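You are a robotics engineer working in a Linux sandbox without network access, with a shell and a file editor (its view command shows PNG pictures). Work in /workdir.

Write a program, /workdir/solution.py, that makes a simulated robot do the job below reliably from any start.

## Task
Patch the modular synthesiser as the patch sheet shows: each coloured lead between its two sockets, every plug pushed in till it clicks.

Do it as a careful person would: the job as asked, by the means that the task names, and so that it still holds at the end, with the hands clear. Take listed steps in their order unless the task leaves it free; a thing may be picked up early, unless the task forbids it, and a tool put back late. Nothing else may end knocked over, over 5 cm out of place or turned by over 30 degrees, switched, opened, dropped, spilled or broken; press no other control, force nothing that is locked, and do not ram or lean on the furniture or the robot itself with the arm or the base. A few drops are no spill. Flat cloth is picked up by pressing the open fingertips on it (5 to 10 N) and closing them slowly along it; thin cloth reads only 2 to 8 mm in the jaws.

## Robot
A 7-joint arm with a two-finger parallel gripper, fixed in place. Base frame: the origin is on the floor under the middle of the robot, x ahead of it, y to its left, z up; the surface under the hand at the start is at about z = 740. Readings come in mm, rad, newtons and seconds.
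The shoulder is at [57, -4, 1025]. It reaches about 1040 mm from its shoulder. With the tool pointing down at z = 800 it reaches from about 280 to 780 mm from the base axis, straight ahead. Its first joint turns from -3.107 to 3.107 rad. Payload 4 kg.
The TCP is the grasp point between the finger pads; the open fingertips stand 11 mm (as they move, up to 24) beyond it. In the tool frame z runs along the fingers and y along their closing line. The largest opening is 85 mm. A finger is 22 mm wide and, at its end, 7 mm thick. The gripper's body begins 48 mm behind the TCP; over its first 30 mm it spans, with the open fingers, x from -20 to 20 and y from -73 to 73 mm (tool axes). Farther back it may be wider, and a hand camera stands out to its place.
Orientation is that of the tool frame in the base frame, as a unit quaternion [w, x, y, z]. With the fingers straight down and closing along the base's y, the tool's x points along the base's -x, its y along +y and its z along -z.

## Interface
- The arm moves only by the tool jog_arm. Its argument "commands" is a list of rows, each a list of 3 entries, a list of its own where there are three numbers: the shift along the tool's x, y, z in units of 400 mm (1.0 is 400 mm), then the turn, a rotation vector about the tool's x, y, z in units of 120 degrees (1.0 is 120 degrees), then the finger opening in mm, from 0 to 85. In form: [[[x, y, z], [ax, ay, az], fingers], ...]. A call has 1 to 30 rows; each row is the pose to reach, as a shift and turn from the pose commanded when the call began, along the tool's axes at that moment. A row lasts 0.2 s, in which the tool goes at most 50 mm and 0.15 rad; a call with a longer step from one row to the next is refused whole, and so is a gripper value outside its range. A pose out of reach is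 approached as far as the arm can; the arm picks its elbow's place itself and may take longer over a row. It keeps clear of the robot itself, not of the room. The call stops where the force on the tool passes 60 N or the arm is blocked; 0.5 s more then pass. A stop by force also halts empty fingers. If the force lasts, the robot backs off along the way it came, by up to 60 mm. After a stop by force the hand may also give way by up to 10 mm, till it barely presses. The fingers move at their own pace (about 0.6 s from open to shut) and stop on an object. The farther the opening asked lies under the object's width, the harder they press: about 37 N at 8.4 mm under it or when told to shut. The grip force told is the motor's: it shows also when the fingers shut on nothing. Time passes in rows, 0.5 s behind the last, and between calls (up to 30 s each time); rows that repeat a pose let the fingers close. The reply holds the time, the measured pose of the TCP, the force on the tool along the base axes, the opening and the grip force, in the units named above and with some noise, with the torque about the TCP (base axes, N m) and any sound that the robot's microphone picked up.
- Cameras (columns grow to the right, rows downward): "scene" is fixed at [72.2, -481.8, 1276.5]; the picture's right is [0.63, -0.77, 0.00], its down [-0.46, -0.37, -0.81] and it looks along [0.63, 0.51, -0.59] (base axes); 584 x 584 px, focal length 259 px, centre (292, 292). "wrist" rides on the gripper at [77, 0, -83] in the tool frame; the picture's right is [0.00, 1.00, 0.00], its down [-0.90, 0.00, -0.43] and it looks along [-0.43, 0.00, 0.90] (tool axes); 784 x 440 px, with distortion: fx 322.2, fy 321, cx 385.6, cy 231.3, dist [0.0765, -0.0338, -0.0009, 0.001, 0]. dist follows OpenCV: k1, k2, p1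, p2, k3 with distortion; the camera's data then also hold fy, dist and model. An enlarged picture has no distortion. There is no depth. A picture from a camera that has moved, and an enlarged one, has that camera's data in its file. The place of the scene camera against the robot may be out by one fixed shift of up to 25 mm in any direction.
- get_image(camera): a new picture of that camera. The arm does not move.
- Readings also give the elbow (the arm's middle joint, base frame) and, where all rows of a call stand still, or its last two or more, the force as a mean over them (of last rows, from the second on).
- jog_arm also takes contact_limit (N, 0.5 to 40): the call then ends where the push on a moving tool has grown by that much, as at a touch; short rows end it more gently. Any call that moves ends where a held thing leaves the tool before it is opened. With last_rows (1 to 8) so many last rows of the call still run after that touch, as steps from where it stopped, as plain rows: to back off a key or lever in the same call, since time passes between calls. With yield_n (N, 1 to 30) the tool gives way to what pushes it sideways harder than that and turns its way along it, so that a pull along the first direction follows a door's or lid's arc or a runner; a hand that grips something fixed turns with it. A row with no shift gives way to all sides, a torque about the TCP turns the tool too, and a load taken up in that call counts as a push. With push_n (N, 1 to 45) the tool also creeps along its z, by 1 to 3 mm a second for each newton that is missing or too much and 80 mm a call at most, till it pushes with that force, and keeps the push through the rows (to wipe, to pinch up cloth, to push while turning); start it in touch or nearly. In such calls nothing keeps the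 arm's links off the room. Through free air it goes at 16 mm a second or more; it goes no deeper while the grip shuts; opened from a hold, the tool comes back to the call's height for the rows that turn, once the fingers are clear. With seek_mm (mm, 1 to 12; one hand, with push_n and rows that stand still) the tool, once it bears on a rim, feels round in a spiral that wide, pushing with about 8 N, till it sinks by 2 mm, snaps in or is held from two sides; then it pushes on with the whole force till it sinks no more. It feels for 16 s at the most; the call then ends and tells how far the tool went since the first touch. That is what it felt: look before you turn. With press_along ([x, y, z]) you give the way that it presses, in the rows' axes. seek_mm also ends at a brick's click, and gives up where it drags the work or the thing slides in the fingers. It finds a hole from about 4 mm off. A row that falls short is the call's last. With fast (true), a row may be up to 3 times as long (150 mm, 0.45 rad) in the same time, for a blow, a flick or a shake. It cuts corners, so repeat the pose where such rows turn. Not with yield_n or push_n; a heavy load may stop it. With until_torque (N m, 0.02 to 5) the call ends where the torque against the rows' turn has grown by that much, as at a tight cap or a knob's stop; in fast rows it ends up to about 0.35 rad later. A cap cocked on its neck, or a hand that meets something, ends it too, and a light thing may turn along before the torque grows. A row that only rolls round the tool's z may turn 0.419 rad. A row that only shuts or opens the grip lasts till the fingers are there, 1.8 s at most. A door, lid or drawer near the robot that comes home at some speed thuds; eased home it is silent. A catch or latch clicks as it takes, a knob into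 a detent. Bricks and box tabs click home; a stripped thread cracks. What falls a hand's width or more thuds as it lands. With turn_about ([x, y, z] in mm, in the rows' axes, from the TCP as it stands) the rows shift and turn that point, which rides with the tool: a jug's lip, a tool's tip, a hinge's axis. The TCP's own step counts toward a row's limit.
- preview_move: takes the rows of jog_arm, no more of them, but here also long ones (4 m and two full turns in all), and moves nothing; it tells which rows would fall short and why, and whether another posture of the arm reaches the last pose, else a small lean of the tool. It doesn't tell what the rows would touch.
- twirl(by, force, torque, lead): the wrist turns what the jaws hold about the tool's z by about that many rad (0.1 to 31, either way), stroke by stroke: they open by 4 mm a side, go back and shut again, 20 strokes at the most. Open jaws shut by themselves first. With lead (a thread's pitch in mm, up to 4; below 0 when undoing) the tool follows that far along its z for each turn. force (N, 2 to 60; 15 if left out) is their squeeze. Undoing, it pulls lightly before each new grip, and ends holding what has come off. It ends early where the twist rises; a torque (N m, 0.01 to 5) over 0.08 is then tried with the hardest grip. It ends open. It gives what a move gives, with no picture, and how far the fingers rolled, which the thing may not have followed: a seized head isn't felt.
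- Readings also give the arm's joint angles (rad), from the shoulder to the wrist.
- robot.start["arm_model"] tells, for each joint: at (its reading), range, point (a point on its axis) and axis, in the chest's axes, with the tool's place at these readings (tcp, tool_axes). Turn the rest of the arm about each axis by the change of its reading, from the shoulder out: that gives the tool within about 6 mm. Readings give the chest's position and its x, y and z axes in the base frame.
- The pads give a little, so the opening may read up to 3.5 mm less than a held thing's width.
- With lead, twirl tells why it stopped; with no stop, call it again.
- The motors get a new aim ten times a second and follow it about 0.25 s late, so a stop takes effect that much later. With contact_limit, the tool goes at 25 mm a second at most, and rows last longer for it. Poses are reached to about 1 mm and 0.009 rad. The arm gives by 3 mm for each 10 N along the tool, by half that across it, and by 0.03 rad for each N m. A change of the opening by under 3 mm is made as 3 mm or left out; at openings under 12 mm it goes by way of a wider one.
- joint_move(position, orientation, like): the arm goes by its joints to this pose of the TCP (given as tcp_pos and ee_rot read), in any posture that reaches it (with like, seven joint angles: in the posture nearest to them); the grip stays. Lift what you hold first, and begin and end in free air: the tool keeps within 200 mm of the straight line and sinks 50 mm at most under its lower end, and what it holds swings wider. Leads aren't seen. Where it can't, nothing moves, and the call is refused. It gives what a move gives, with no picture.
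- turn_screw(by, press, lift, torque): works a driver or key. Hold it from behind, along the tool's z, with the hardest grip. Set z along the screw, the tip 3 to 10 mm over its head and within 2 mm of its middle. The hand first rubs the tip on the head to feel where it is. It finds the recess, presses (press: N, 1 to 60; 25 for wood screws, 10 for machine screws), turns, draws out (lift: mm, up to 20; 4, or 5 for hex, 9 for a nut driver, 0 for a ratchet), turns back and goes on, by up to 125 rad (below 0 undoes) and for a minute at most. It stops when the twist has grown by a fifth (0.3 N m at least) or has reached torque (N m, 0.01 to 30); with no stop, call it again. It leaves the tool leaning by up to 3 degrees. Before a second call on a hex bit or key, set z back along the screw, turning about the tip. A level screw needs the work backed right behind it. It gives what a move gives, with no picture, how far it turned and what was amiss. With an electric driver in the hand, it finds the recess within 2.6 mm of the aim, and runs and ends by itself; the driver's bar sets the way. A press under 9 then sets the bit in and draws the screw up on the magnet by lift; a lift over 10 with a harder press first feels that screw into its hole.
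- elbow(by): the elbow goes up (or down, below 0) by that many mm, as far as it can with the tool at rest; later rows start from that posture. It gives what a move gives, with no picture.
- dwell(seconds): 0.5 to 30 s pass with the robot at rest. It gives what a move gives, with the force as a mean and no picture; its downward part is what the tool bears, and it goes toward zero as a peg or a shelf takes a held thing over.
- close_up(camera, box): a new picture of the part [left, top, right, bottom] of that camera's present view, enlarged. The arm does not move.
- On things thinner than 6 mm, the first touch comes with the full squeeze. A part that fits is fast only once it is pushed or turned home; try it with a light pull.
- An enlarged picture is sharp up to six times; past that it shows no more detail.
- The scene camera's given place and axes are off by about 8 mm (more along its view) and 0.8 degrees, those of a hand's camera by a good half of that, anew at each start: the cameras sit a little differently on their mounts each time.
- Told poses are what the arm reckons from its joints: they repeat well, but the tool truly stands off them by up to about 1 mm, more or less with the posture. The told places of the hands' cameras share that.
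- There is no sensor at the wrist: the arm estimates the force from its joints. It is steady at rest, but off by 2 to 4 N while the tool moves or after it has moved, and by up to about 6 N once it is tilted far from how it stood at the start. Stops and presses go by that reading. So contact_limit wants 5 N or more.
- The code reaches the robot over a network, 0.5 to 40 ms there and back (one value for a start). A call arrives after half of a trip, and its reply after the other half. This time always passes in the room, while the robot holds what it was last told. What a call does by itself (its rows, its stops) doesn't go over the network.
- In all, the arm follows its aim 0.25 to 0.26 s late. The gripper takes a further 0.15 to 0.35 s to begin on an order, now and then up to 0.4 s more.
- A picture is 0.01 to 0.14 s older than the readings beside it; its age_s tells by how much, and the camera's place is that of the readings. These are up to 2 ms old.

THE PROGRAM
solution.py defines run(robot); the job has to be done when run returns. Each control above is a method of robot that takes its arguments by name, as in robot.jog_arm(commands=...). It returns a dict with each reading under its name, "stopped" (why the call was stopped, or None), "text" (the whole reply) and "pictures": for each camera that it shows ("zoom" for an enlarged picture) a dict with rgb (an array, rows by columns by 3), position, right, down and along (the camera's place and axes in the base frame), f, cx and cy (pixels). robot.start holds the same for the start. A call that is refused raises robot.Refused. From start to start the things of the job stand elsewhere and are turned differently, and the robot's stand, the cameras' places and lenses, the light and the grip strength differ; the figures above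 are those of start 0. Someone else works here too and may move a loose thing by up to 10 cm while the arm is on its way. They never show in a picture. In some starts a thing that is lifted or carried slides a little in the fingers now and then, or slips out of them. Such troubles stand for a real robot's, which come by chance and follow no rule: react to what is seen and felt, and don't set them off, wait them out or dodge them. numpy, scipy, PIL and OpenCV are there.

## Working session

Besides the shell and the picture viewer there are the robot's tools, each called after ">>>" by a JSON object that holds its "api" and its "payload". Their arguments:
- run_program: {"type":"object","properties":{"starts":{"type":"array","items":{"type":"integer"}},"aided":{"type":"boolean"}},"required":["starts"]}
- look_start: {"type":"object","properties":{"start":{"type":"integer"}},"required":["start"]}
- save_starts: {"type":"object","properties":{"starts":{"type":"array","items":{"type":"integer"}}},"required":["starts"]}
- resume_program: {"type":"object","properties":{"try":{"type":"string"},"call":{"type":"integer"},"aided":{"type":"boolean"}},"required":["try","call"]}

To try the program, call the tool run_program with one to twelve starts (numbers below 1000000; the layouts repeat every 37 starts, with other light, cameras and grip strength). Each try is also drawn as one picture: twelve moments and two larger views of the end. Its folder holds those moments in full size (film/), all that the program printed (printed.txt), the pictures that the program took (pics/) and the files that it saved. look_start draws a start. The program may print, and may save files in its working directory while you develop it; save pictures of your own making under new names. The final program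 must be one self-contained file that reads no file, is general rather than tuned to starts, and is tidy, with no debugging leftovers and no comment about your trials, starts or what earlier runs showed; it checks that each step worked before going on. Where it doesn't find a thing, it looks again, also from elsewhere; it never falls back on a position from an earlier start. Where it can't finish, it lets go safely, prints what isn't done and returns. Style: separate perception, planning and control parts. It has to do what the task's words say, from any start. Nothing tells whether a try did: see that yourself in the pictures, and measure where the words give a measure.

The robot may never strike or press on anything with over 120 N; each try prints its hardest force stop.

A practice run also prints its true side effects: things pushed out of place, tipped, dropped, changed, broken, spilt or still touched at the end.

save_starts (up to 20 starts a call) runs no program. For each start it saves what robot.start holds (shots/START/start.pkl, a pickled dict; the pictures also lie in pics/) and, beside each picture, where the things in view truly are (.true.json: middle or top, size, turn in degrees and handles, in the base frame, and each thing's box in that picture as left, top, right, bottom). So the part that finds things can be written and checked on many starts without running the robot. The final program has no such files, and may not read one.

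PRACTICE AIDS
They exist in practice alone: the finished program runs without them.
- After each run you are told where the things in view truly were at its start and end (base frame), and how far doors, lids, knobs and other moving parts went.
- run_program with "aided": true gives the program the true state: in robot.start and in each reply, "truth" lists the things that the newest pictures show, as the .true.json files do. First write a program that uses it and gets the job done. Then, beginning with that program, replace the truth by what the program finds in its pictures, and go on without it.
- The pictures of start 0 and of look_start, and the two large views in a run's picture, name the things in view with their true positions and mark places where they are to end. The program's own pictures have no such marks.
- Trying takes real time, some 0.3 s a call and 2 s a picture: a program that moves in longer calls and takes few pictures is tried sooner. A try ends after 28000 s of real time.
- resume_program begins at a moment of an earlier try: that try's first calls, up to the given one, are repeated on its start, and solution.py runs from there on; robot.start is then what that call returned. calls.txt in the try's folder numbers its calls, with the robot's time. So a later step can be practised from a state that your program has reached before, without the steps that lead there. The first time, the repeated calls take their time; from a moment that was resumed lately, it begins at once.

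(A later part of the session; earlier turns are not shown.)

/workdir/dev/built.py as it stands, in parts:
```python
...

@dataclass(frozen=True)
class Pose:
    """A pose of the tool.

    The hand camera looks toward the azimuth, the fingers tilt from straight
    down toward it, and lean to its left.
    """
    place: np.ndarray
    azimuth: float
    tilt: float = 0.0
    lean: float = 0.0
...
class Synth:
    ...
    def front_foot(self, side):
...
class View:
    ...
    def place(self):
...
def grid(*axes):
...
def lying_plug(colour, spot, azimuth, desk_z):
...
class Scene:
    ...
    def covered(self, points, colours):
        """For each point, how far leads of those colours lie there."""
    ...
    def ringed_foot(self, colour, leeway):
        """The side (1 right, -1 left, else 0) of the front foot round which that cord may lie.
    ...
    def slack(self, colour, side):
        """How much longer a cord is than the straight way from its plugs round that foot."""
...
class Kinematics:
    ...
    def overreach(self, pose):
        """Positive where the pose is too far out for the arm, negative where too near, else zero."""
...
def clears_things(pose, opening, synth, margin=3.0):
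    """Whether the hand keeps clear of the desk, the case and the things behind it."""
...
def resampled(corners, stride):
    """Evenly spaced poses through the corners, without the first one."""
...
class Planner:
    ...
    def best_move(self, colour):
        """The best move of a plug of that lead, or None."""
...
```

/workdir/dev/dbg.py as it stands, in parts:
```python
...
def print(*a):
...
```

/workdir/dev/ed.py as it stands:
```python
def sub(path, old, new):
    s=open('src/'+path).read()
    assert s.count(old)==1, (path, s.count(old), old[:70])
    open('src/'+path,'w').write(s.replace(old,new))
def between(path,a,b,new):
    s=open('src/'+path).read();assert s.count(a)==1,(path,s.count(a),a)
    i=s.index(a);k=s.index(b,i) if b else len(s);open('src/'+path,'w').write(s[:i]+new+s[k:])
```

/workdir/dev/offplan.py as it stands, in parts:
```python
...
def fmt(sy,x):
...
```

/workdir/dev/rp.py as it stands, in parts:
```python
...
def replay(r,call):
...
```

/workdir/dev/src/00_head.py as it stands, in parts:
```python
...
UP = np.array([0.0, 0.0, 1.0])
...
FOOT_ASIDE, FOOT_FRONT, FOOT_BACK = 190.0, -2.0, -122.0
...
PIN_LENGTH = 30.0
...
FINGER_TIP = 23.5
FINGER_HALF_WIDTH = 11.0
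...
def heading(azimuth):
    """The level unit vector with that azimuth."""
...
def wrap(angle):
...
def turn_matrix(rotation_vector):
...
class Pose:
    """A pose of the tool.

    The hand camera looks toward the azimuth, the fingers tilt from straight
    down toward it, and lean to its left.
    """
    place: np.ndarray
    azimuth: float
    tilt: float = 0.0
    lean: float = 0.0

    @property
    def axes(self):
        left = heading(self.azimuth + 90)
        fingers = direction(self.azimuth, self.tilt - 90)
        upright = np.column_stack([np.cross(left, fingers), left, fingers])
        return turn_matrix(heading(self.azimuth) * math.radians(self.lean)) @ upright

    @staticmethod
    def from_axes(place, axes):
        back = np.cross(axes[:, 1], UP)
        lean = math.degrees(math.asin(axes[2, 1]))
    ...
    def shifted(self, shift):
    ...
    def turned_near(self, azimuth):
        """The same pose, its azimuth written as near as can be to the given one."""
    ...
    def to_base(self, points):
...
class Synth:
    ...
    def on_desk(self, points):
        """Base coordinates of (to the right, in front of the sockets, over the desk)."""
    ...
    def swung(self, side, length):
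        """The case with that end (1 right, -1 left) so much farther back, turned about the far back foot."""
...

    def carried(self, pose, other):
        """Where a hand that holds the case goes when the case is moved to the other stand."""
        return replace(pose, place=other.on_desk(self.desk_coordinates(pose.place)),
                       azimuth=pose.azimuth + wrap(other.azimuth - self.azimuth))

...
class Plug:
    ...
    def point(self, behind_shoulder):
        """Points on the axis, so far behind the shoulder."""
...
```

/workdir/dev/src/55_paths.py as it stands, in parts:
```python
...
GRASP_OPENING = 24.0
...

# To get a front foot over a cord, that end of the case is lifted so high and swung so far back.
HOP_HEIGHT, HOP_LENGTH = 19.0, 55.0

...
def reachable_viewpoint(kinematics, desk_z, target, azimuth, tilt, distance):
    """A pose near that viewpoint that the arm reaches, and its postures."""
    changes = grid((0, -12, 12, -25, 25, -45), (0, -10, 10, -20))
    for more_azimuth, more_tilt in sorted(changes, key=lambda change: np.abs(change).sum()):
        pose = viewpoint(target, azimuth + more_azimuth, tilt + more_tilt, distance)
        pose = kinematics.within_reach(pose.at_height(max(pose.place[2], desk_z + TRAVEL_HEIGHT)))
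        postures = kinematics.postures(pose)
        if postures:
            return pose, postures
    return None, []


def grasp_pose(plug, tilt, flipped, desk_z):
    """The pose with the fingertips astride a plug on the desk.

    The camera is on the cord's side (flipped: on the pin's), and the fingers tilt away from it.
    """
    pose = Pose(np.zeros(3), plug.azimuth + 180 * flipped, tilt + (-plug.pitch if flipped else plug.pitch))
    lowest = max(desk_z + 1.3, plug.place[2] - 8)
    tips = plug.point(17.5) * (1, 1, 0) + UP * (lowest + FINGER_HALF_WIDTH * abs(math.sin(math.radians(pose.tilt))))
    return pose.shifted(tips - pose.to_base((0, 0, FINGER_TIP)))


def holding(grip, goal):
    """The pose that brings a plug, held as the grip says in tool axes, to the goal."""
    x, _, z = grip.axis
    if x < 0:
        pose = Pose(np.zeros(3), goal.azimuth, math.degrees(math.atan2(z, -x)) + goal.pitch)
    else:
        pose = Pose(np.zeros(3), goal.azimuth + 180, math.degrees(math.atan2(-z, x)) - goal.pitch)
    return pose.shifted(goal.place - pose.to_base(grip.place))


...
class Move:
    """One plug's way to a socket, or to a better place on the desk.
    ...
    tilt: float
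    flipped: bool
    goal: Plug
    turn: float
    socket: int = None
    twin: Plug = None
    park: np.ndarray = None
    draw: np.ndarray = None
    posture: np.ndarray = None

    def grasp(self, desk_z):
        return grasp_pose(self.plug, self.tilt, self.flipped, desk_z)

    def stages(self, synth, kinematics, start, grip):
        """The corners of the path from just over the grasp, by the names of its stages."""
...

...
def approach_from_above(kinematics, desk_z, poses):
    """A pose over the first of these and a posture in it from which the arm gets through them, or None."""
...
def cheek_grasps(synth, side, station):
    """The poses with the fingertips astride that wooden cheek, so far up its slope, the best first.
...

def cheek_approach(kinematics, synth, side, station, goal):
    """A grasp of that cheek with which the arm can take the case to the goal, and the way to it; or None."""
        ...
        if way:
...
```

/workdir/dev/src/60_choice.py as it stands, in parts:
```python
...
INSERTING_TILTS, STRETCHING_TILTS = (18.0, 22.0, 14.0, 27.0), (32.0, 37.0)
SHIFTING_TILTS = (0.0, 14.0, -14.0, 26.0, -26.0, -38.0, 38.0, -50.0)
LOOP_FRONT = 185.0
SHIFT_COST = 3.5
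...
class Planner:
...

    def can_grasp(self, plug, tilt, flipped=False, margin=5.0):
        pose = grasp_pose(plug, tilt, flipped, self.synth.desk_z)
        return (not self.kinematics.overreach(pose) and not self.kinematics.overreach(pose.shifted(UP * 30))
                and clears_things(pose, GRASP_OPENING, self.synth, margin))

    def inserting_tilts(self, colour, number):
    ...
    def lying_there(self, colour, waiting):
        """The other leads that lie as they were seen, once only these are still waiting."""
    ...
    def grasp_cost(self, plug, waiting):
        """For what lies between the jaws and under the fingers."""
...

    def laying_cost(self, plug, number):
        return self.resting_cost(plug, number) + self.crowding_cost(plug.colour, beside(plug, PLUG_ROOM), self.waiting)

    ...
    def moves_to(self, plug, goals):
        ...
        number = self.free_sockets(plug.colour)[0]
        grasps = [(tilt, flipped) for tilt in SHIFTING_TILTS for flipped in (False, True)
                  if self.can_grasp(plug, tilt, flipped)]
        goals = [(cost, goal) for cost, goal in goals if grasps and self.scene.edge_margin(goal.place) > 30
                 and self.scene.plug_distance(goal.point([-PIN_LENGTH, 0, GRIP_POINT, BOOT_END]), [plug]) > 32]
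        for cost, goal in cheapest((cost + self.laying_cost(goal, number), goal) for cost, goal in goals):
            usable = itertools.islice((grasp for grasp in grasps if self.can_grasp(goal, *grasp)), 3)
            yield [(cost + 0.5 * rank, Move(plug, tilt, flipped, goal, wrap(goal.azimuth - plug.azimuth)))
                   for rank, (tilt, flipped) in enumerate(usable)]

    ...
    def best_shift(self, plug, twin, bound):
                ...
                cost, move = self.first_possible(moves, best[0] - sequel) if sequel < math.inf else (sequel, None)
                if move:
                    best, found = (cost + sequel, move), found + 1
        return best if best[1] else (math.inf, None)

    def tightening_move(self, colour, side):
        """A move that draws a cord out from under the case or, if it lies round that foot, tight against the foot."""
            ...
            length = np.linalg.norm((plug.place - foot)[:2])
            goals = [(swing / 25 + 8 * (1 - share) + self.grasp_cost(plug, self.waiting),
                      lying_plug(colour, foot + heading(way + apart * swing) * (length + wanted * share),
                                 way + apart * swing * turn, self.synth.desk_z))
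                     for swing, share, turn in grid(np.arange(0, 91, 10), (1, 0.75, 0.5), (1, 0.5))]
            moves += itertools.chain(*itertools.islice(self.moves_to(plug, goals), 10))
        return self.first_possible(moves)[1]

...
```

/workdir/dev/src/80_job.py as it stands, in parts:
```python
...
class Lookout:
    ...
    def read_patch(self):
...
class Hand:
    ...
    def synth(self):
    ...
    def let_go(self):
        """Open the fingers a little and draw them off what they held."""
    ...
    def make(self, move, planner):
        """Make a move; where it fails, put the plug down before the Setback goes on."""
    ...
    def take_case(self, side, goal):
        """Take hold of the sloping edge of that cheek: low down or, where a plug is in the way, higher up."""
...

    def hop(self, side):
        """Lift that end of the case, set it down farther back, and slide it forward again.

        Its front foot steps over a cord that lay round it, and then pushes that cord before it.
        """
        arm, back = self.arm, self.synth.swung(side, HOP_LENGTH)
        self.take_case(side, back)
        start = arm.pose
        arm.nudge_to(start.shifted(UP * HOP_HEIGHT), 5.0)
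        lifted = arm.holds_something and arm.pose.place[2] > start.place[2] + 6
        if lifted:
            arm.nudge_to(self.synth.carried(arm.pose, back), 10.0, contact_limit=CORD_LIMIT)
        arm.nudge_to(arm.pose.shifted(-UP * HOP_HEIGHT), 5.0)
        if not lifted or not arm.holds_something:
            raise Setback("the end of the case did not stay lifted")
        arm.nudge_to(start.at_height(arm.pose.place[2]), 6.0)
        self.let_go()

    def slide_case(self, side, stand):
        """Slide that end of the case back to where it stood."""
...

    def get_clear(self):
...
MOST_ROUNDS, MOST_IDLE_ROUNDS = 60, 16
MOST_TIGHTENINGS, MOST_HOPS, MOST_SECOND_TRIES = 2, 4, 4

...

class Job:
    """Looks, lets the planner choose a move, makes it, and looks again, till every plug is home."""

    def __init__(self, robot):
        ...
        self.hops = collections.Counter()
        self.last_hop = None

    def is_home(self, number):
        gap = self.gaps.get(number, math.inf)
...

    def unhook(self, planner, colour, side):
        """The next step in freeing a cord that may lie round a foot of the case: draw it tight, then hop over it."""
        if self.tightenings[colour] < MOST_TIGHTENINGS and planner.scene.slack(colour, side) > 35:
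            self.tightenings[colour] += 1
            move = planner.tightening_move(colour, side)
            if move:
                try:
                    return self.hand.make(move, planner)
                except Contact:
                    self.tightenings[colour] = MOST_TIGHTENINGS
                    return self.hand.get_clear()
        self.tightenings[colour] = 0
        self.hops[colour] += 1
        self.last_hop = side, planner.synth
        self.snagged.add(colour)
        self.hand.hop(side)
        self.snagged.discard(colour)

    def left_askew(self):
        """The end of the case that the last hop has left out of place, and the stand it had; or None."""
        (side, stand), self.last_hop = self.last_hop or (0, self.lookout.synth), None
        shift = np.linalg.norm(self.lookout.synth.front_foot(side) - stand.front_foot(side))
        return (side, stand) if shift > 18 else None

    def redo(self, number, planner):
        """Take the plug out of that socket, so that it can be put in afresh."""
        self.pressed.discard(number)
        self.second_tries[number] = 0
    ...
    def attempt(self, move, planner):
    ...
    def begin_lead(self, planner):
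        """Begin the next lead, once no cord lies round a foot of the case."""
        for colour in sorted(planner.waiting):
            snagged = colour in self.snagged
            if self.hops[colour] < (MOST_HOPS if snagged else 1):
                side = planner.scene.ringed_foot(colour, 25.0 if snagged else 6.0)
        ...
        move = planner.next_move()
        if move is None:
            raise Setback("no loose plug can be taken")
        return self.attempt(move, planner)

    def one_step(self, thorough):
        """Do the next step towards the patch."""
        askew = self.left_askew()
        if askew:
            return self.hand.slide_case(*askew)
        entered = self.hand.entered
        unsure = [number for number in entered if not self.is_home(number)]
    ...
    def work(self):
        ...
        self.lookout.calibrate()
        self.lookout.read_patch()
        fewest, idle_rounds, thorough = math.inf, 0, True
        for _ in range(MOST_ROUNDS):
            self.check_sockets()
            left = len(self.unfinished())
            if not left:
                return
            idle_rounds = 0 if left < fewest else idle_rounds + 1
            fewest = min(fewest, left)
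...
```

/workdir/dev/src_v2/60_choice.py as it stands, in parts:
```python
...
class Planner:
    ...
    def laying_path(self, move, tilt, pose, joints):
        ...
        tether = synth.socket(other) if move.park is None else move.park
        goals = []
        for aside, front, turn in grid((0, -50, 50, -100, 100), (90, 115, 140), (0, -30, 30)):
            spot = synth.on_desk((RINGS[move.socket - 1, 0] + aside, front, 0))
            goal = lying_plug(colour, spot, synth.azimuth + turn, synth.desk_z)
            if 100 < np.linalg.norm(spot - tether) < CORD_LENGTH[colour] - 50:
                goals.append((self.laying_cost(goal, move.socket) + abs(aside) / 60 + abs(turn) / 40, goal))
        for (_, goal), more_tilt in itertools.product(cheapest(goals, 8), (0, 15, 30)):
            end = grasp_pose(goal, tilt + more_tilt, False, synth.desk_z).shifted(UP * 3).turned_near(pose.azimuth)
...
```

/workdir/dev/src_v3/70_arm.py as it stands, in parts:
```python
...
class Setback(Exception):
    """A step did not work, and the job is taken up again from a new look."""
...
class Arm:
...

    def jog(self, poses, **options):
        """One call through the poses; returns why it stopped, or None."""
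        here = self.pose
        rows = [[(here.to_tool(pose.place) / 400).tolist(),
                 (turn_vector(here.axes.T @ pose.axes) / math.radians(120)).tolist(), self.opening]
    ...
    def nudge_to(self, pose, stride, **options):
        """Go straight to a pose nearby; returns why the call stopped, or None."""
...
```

```bash
cd /workdir/dev; cp -r src src_v4; cat > e1.py <<'E'
from ed import *
sub('00_head.py','''    def carried(self, pose, other):''','''    def tipped(self, pose, angle):
        """Where a hand that holds the case goes when the case is tipped back on its hind feet."""
        pivot, turn = self.on_desk((0, FOOT_BACK, 0)), turn_matrix(heading(self.azimuth + 90) * math.radians(angle))
        return Pose.from_axes(pivot + turn @ (pose.place - pivot), turn @ pose.axes).turned_near(pose.azimuth)

    def carried(self, pose, other):''')
sub('55_paths.py','''# To get a front foot over a cord, that end of the case is lifted so high and swung so far back.
HOP_HEIGHT, HOP_LENGTH = 19.0, 55.0''','''# To get a front foot over a cord, the case is tipped by that angle, and that end is swung so far back.
HOP_TIP, HOP_LENGTH = 7.0, 55.0
HOP_SAG = 4.0''')
between('55_paths.py','def grasp_pose(','def holding(','''def grasp_pose(plug, tilt, flipped, desk_z, lean=0.0):
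    """The pose with the fingertips astride a plug on the desk.

    The camera is on the cord's side (flipped: on the pin's), and the fingers tilt away from it.
    """
    pose = Pose(np.zeros(3), plug.azimuth + 180 * flipped, tilt + (-plug.pitch if flipped else plug.pitch), lean)
    corner = np.abs(np.sin(np.radians([pose.tilt, lean]))) @ (FINGER_HALF_WIDTH, GRASP_OPENING / 2 + 7)
    tips = plug.point(17.5) * (1, 1, 0) + UP * (max(desk_z + 1.3, plug.place[2] - 8) + corner)
    return pose.shifted(tips - pose.to_base((0, 0, FINGER_TIP)))


''')
sub('55_paths.py','''    posture: np.ndarray = None

    def grasp(self, desk_z):
        return grasp_pose(self.plug, self.tilt, self.flipped, desk_z)''','''    lean: float = 0.0
    posture: np.ndarray = None

    def grasp(self, desk_z):
        return grasp_pose(self.plug, self.tilt, self.flipped, desk_z, self.lean)''')
between('55_paths.py','def cheek_approach(','\n    return None',"""def hop_corners(synth, grasp, goal):
    \"\"\"The corners by which a hand that holds the case tips it, swings it to the goal, and sets it down.\"\"\"
    raised = synth.tipped(grasp, HOP_TIP).shifted(UP * HOP_SAG)
    return [raised, synth.carried(raised, goal), synth.carried(grasp, goal)]


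def cheek_approach(kinematics, synth, side, station, goal):
    \"\"\"A grasp of that cheek with which the arm can take the case to the goal, and the way to it; or None.\"\"\"
    for grasp in cheek_grasps(synth, side, station):
        way = approach_from_above(kinematics, synth.desk_z,
                                  [grasp.shifted(-synth.inward * 30), grasp, *hop_corners(synth, grasp, goal)])
        if way:
            return grasp, way""")
sub('60_choice.py','''SHIFTING_TILTS = (0.0, 14.0, -14.0, 26.0, -26.0, -38.0, 38.0, -50.0)
''','''SHIFTING_TILTS, STRETCHING_LEANS = (0.0, 14.0, -14.0, 26.0, -26.0, -38.0, 38.0, -50.0), (7.0, -7.0, 12.0, -12.0)
''')
sub('60_choice.py','''    def can_grasp(self, plug, tilt, flipped=False, margin=5.0):
        pose = grasp_pose(plug, tilt, flipped, self.synth.desk_z)
        return (not self.kinematics.overreach(pose) and not self.kinematics.overreach(pose.shifted(UP * 30))
                and clears_things(pose, GRASP_OPENING, self.synth, margin))
''','''    def can_grasp(self, plug, tilt, flipped=False, lean=0.0):
        pose = grasp_pose(plug, tilt, flipped, self.synth.desk_z, lean)
        return (not self.kinematics.overreach(pose) and not self.kinematics.overreach(pose.shifted(UP * 30))
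                and clears_things(pose, GRASP_OPENING, self.synth, 5.0))

    def shifting_grasps(self, plug):
        """The (tilt, flipped, lean) with which a plug can be taken, leaning only where it must."""
        def possible(leans):
            return [(tilt, flipped, lean) for lean, tilt, flipped in itertools.product(leans, SHIFTING_TILTS, (False, True))
                    if self.can_grasp(plug, tilt, flipped, lean)]

        return possible((0.0,)) or possible(STRETCHING_LEANS)
''')
sub('60_choice.py','''        grasps = [(tilt, flipped) for tilt in SHIFTING_TILTS for flipped in (False, True)
                  if self.can_grasp(plug, tilt, flipped)]
''','''        grasps = self.shifting_grasps(plug)
''')
sub('60_choice.py','''if self.can_grasp(goal, *grasp)), 3)
            yield [(cost + 0.5 * rank, Move(plug, tilt, flipped, goal, wrap(goal.azimuth - plug.azimuth)))
                   for rank, (tilt, flipped) in enumerate(usable)]''','''if self.can_grasp(goal, *grasp[:2])), 3)
            yield [(cost + 0.5 * rank, Move(plug, tilt, flipped, goal, wrap(goal.azimuth - plug.azimuth), lean=lean))
                   for rank, (tilt, flipped, lean) in enumerate(usable)]''')
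sub('60_choice.py','''            goals = [(swing / 25 + 8 * (1 - share) + self.grasp_cost(plug, self.waiting),
                      lying_plug(colour, foot + heading(way + apart * swing) * (length + wanted * share),
                                 way + apart * swing * turn, self.synth.desk_z))
                     for swing, share, turn in grid(np.arange(0, 91, 10), (1, 0.75, 0.5), (1, 0.5))]
''','''            goals = []
            for swing, share, turn in grid(np.arange(0, 91, 10), (1, 0.75, 0.5), (1, 0.5)):
                goal = lying_plug(colour, foot + heading(way + apart * swing) * (length + wanted * share),
                                  way + apart * swing * turn, self.synth.desk_z)
                goals.append((swing / 25 + 8 * (1 - share) + self.grasp_cost(plug, self.waiting)
                              + self.sweeping_cost(foot, plug, goal), goal))
''')
sub('60_choice.py','''    def laying_cost(self, plug, number):''','''    def sweeping_cost(self, anchor, plug, goal):
        """For the other leads over which a cord from the anchor sweeps as its plug is taken to the goal."""
        fan = np.linspace(anchor, np.linspace(plug.place, goal.point(-PIN_LENGTH), 30), 60).reshape(-1, 3)
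        return 60 * self.scene.covered(fan, self.lying_there(plug.colour, self.waiting)).mean()

    def laying_cost(self, plug, number):''')
sub('70_arm.py','''    def jog(self, poses, **options):
        """One call through the poses; returns why it stopped, or None."""
        here = self.pose
''','''    def jog(self, poses, aim=None, **options):
        """One call through the poses; returns why it stopped, or None.

        Where a load holds the tool off the pose that it was last sent to, that pose is given as the aim.
        """
        here = aim or self.pose
''')
between('80_job.py','    def hop(self, side):','    def slide_case(','''    def hop(self, side):
        """Tip the case by that end and set the end down farther back, so that its front foot steps over a cord."""
        arm, back = self.arm, self.synth.swung(side, HOP_LENGTH)
        self.take_case(side, back)
        start = arm.pose
        raised, *onward = hop_corners(self.synth, start, back)
        arm.nudge_to(raised, 5.0)
        if not arm.holds_something:
            raise Setback("the case has slipped out of the fingers")
        lifted = arm.pose.place[2] > start.place[2] + 7
        arm.jog(resampled([raised, *(onward if lifted else [start])], 7.0), aim=raised)
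        if not lifted:
            raise Setback("the end of the case did not come up")
        self.let_go()

''')
between('80_job.py','    def unhook(self','    def redo(','''    def unhook(self, planner, colour, side):
        """The next step in freeing a cord that may lie round a foot of the case: draw it tight, then hop over it."""
        if self.last_hop:
            return self.restore_case()
        if self.tightenings[colour] < MOST_TIGHTENINGS and planner.scene.slack(colour, side) > 35:
            self.tightenings[colour] += 1
            move = planner.tightening_move(colour, side)
            if move:
                try:
                    return self.hand.make(move, planner)
                except Contact:
                    self.tightenings[colour] = MOST_TIGHTENINGS
                    return self.hand.get_clear()
        self.tightenings[colour] = 0
        self.hops[colour] += 1
        self.snagged.add(colour)
        self.hand.hop(side)
        self.snagged.discard(colour)
        self.last_hop = Hop(colour, side)
        return None

    def restore_case(self):
        """Slide the end of the case that has hopped back to where it stood."""
        side, self.last_hop = self.last_hop.side, None
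        self.hand.slide_case(side, self.stand)

''')
sub('80_job.py','''        self.last_hop = None

    def is_home''','''        self.stand = None
        self.last_hop = None

    def is_home''')
sub('80_job.py','''        """Begin the next lead, once no cord lies round a foot of the case."""
''','''        """Begin the next lead, once no cord lies round a foot of the case."""
        if self.last_hop and self.last_hop.colour not in planner.waiting:
            return self.restore_case()
''')
sub('80_job.py','''        if move is None:
            raise Setback("no loose plug can be taken")
        return self.attempt(move, planner)''','''        if move:
            return self.attempt(move, planner)
        if self.last_hop:
            return self.restore_case()
        raise Setback("no loose plug can be taken")''')
sub('80_job.py','''        askew = self.left_askew()
        if askew:
            return self.hand.slide_case(*askew)
''','')
sub('80_job.py','''        self.lookout.read_patch()
''','''        self.lookout.read_patch()
        self.stand = self.lookout.synth
''')
sub('80_job.py','''

class Job:''','''
Hop = collections.namedtuple("Hop", "colour side")


class Job:''')
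E
python3 e1.py; cat dbg.py | head -120; cat mk.sh; grep -n "margin=" src/*.py
```

```text
# ---- development wrapper
import time as _time, pickle as _pickle, traceback as _tb
_lines=[]
_print=print
def print(*a):
    s=' '.join(str(x) for x in a);_lines.append(f'[{len(_R.log)-1}|{_R.t:.0f}] '+s)
class _Rec:
    def __init__(s,robot): s._r=robot;s.start=robot.start;s.Refused=robot.Refused;s.log=[('start',{},s._strip(robot.start))];s.t=0;s.truth={}
    def _strip(s,r):
        r=dict(r);r['pictures']={c:{k:v for k,v in p.items() if k!='rgb'} for c,p in r.get('pictures',{}).items()};return r
    def __getattr__(s,name):
        f=getattr(s._r,name)
        def g(**kw):
            r=f(**kw);s.log.append((name,kw,s._strip(r)));s.t=r.get('t',s.t)
            x=[l for l in r.get('text','').splitlines() if l.startswith(('heard','stopped','the tool went'))]
            if x: print('   ~',name,' | '.join(x)[:170])
            return r
        return g
def _sy(): return _J.lookout.synth
def _fmt(x):
    d=_sy().desk_coordinates
    if isinstance(x,Move):
        return f'{x.plug.colour}@{d(x.plug.place).round()} az{wrap(x.plug.azimuth-_sy().azimuth):.0f} tilt{x.tilt} f{int(x.flipped)} -> {x.socket or d(x.goal.place).round()} park{None if x.park is None else d(x.park)[:2].round()} turn{x.turn:.0f}'+('' if x.draw is None else f' draw{d(x.draw)[:2].round()}')+('' if x.twin is None else f' bend{bend_side(x.plug,x.twin):.0f}')
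    if isinstance(x,Plug): return f'{x.place.round(1)} th{math.degrees(math.atan2(x.axis[2],-x.axis[0])):.1f}'
    if isinstance(x,float): return f'{x:.1f}'
    if isinstance(x,(Planner,Synth)): return ''
    return str(x)
def _trace(cls,name,before=False):
    f=getattr(cls,name)
    def g(j,*a,**k):
        if before: print(name,*[_fmt(x) for x in a])
        r=f(j,*a,**k)
        d=_sy().desk_coordinates
        if name=='look_at_leads':
            _states.append((len(_R.log)-1,j.synth.origin,j.synth.azimuth,j.arm.calibration.mount.copy(),j.arm.calibration.wood,j.scene.edge))
            _scenes.append((len(_R.log)-1,{**j.scene.__dict__,'synth':(j.synth.origin,j.synth.azimuth),'loose':{c:[(p.place,p.axis) for p in ps] for c,ps in j.scene.loose.items()},'maps':{c:cv2.imencode('.png',(m*255).astype(np.uint8))[1] for c,m in j.scene.maps.items()}},[(p.colour,p.place,p.axis) for p in _J.history.failures]))
            print('survey',len(j.scene.seated),' '.join(f'{c[0]}({d(p.place)[0]:.0f},{d(p.place)[1]:.0f},{wrap(p.azimuth-j.synth.azimuth):.0f})' for c,ps in j.scene.loose.items() for p in ps))
            if len(_states)>=_MAXROUNDS: raise GiveUp('round limit of the test')
        elif name=='check_sockets': print('  gaps',{n:round(float(g_),1) for n,g_ in j.gaps.items()})
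        elif name=='sight_plug': print('  plug',d(r[0].place).round(1),f'az{wrap(r[0].azimuth-j.synth.azimuth):.1f} p{r[0].pitch:.1f}')
        elif name=='sight_socket': print('  socket',((r.origin-j.synth.origin)@j.synth.panel_axes).round(1))
        elif name=='lower_to':
            if r>2: print('  lowered short by',_fmt(r))
        elif name=='socket_gap': print('  socket_gap',*a,_fmt(r))
        elif not before: print(' ',name,_fmt(r[0] if isinstance(r,tuple) else r))
        return r
    setattr(cls,name,g)
_states=[];_scenes=[];_MAXROUNDS=99
#EXPERIMENT
for _n in ('look_at_leads','sight_plug','sight_grip','sight_socket','socket_gap'): _trace(Lookout,_n)
_trace(Job,'check_sockets');_trace(Arm,'lower_to');_trace(Job,'unhook',True)
for _n in ('make','press_again','push_home','hop','slide_case','bring_back','lay_down','unplug'): _trace(Hand,_n,True)
for _n in ('draw_out',): _trace(Hand,_n)
_init=Job.__init__
def _init2(s,robot):
    global _J
    _J=s;_init(s,robot)
Job.__init__=_init2
_run=run
def run(robot):
    global _R
    _R=_Rec(robot);t0=_time.time();np.set_printoptions(suppress=True)
    try: _run(_R)
    except Exception: print(_tb.format_exc())
    finally:
        _pickle.dump(_R.log,open('log.pkl','wb'));_pickle.dump(_states,open('states.pkl','wb'));_pickle.dump(_scenes,open('scenes.pkl','wb'))
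        open('trace.txt','w').write('\n'.join(_lines)+'\n')
        _print(_lines[-1][-300:],'| setbacks',sum('Setback:' in l for l in _lines),'| real',round(_time.time()-t0))
#!/bin/bash
# mk.sh [maxrounds] [experiment file] -> debug build ; mk.sh final -> clean build
cd /workdir/dev
if [ "$1" = final ]; then cat src/*.py > ../solution.py; else cat src/*.py dbg.py $2 | sed "s/_MAXROUNDS=99/_MAXROUNDS=${1:-99}/" > ../solution.py; fi
python -c "import ast;ast.parse(open('/workdir/solution.py').read())"; wc -l ../solution.py
src/50_kin.py:221:def clears_things(pose, opening, synth, margin=3.0):
```

```bash
cd /workdir/dev; cat > e2.py <<'E'
from ed import *
between('80_job.py','    def unhook(self','    def redo(','''    def unhook(self, planner, colour, side):
        """The next step in freeing a cord that may lie round a foot of the case: draw it tight, then hop over it."""
        if self.case_astray():
            return self.restore_case()
        if self.tightenings[colour] < MOST_TIGHTENINGS and planner.scene.slack(colour, side) > 35:
            self.tightenings[colour] += 1
            move = planner.tightening_move(colour, side)
            if move:
                try:
                    return self.hand.make(move, planner)
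                except Contact:
                    self.tightenings[colour] = MOST_TIGHTENINGS
                    return self.hand.get_clear()
        self.tightenings[colour] = 0
        self.hops[colour] += 1
        self.last_hop = Hop(colour, side, planner.synth)
        self.snagged.add(colour)
        self.hand.hop(side)
        return self.snagged.discard(colour)

    def case_astray(self):
        """Whether the last hop has left its end of the case out of place, and it is yet to be put back."""
        hop = self.last_hop
        return (hop is not None and hop.returns < MOST_RETURNS
                and 18 < math.dist(self.lookout.synth.front_foot(hop.side), hop.stand.front_foot(hop.side)) < 90)

    def restore_case(self):
        self.last_hop.returns += 1
        self.hand.slide_case(self.last_hop.side, self.last_hop.stand)

''')
sub('80_job.py','''        self.stand = None
''','')
sub('80_job.py','''        self.stand = self.lookout.synth
''','')
sub('80_job.py','''        if self.last_hop and self.last_hop.colour not in planner.waiting:''','''        if self.case_astray() and self.last_hop.colour not in planner.waiting:''')
sub('80_job.py','''        if self.last_hop:
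            return self.restore_case()
        raise''','''        if self.case_astray():
            return self.restore_case()
        raise''')
sub('80_job.py','''
Hop = collections.namedtuple("Hop", "colour side")
''','''

@dataclass
class Hop:
    """A hop of the case: the lead to be freed, the end that moves, the stand before, and the tries at regaining it."""
    colour: str
    side: int
    stand: Synth
    returns: int = 0
''')
sub('80_job.py','MOST_TIGHTENINGS, MOST_HOPS, MOST_SECOND_TRIES = 2, 4, 4','MOST_TIGHTENINGS, MOST_HOPS, MOST_RETURNS, MOST_SECOND_TRIES = 2, 4, 2, 4')
sub('80_job.py','''            if not left:
                return
''','''            if not left and not self.case_astray():
                return
''')
sub('80_job.py','''        arm.jog(resampled([raised, *(onward if lifted else [start])], 7.0), aim=raised)
        if not lifted:
            raise Setback("the end of the case did not come up")''','''        stopped = arm.jog(resampled([raised, *(onward if lifted else [start])], 7.0), aim=raised)
        if stopped or not lifted:
            raise Setback("the end of the case did not stay lifted")''')
E
python3 e2.py; sed -i 's/f{int(x.flipped)} ->/f{int(x.flipped)}{f" lean{x.lean}" if x.lean else ""} ->/' dbg.py; python3 --version; sed -i 's/f{int(x.flipped)}{f" lean{x.lean}" if x.lean else ""} ->/f{int(x.flipped)} l{x.lean:.0f} ->/' dbg.py; ./mk.sh; cat lib.py | head -30; cat > t1.py <<'E'
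from rp import *
import time
P,sc,sy,K,L=replay('022_77',680)
t=time.time();m=P.best_move('yellow');print(m and offplan.fmt(sy,m),m and m.lean,time.time()-t)
for r,c in (('022_77',20),('022_77',239),('022_51',18),('022_27',18),('022_19',18),('022_13',18),('022_89',18),('022_92',18)):
    P,sc,sy,K,L=replay(r,c)
    for col in sorted(P.waiting):
        s=sc.ringed_foot(col,25)
        if s:
            m=P.tightening_move(col,s);print(r,c,col,s,round(sc.slack(col,s)),m and offplan.fmt(sy,m),m and round(P.sweeping_cost(sy.front_foot(s),m.plug,m.goal),1))
            for st in (-15,40):
                a=cheek_approach(K,sy,s,st,sy.swung(s,55));b=cheek_approach(K,sy.swung(s,55),s,st,sy);print('    ',st,a and a[0].tilt,b and b[0].tilt)
E
python3 t1.py
```

```text
Python 3.13.15
2611 ../solution.py
import glob,pickle,json,time,sys
_src=''.join(open(f).read() for f in sorted(glob.glob('/workdir/dev/src/*.py')))
open('/workdir/dev/built.py','w').write(_src)
sys.path.insert(0,'/workdir/dev')
from built import *
from mont import mont,load
np.set_printoptions(suppress=True,precision=2,linewidth=170)
def things(s):
    T={}
    for c in ('scene','wrist'):
        for t in json.load(open(f'/workdir/shots/{s}/pics/000_{c}.true.json'))['things']: T[(t['name'],tuple(t['centre']))]=t
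    return list(T.values())
def true_plug(t):
    a=direction(t['yaw']-90,t['tilt']-90);return Plug(t['name'].split()[0],np.array(t['centre'])-14*a,a)
def true_synth(T):
    for t in T:
        if t['name'].startswith('mod'): return Synth(np.array(t['centre'])-61.6*heading(t['yaw']+90)-7*UP,t['yaw']+90)
def pic(f):
    j=json.load(open(f[:-4]+'.json'));j['rgb']=cv2.imread(f)[:,:,::-1].copy();return j
def rlog(d): return pickle.load(open(d+'/log.pkl','rb'))
def run_views(d,cal,kind='wrist'):
    return [View(pic(f),cal) for f in sorted(glob.glob(f'{d}/pics/*_{kind}.png'))]
def survey_of(d):
    cal=Calibration();V=run_views(d,cal)[:7]
    sy=next(s for s in map(find_synth,V) if s)
    for reach in (9,3.5,3.5): sy,m=fit_synth(V,sy,reach,10,True)
    cal.learn_wood(V,sy);return cal,V,sy
def rdir(r): return r if r.startswith('/') else f'/workdir/runs/{r.replace("_","_start")}'
def run_pics(d):
    L=rlog(d);F=sorted((f for f in glob.glob(d+'/pics/*.png') if not f.split('/')[-1].startswith('000')),key=lambda f:int(f.split('/')[-1].split('_')[0]))
y(-466,-37,120)t-14f>(-489,19)/-40 12.0 1.9985973834991455
022_77 20 green -1 94 g(-242,127,164)t0>(-418,120)/-46 0.0
     -15 55.0 55.0
     40 55.0 55.0
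022_77 239 green -1 110 g(-302,120,156)t0>(-376,140)/-29 0.0
     -15 55.0 55.0
     40 55.0 55.0
022_51 18 red 1 141 r(231,110,-178)t0>(458,95)/68 0.0
     -15 30.0 30.0
     40 30.0 42.0
022_27 18 green -1 121 g(-287,79,138)t0>(-458,-51)/-34 0.8
     -15 42.0 42.0
     40 42.0 55.0
022_19 18 green -1 165 g(-152,97,-175)t0>(-28,186)/36 0.0
     -15 55.0 55.0
     40 55.0 55.0
022_13 18 green -1 69 g(-233,145,174)t0>(-336,198)/-30 0.0
     -15 42.0 55.0
     40 55.0 55.0
022_89 18 green -1 93 g(-264,120,162)t0>(-362,194)/-23F- 0.0
     -15 55.0 55.0
     40 55.0 30.0
022_92 18 red 1 141 r(244,102,-165)t0>(471,-39)/82 0.6
     -15 30.0 30.0
     40 42.0 42.0
```

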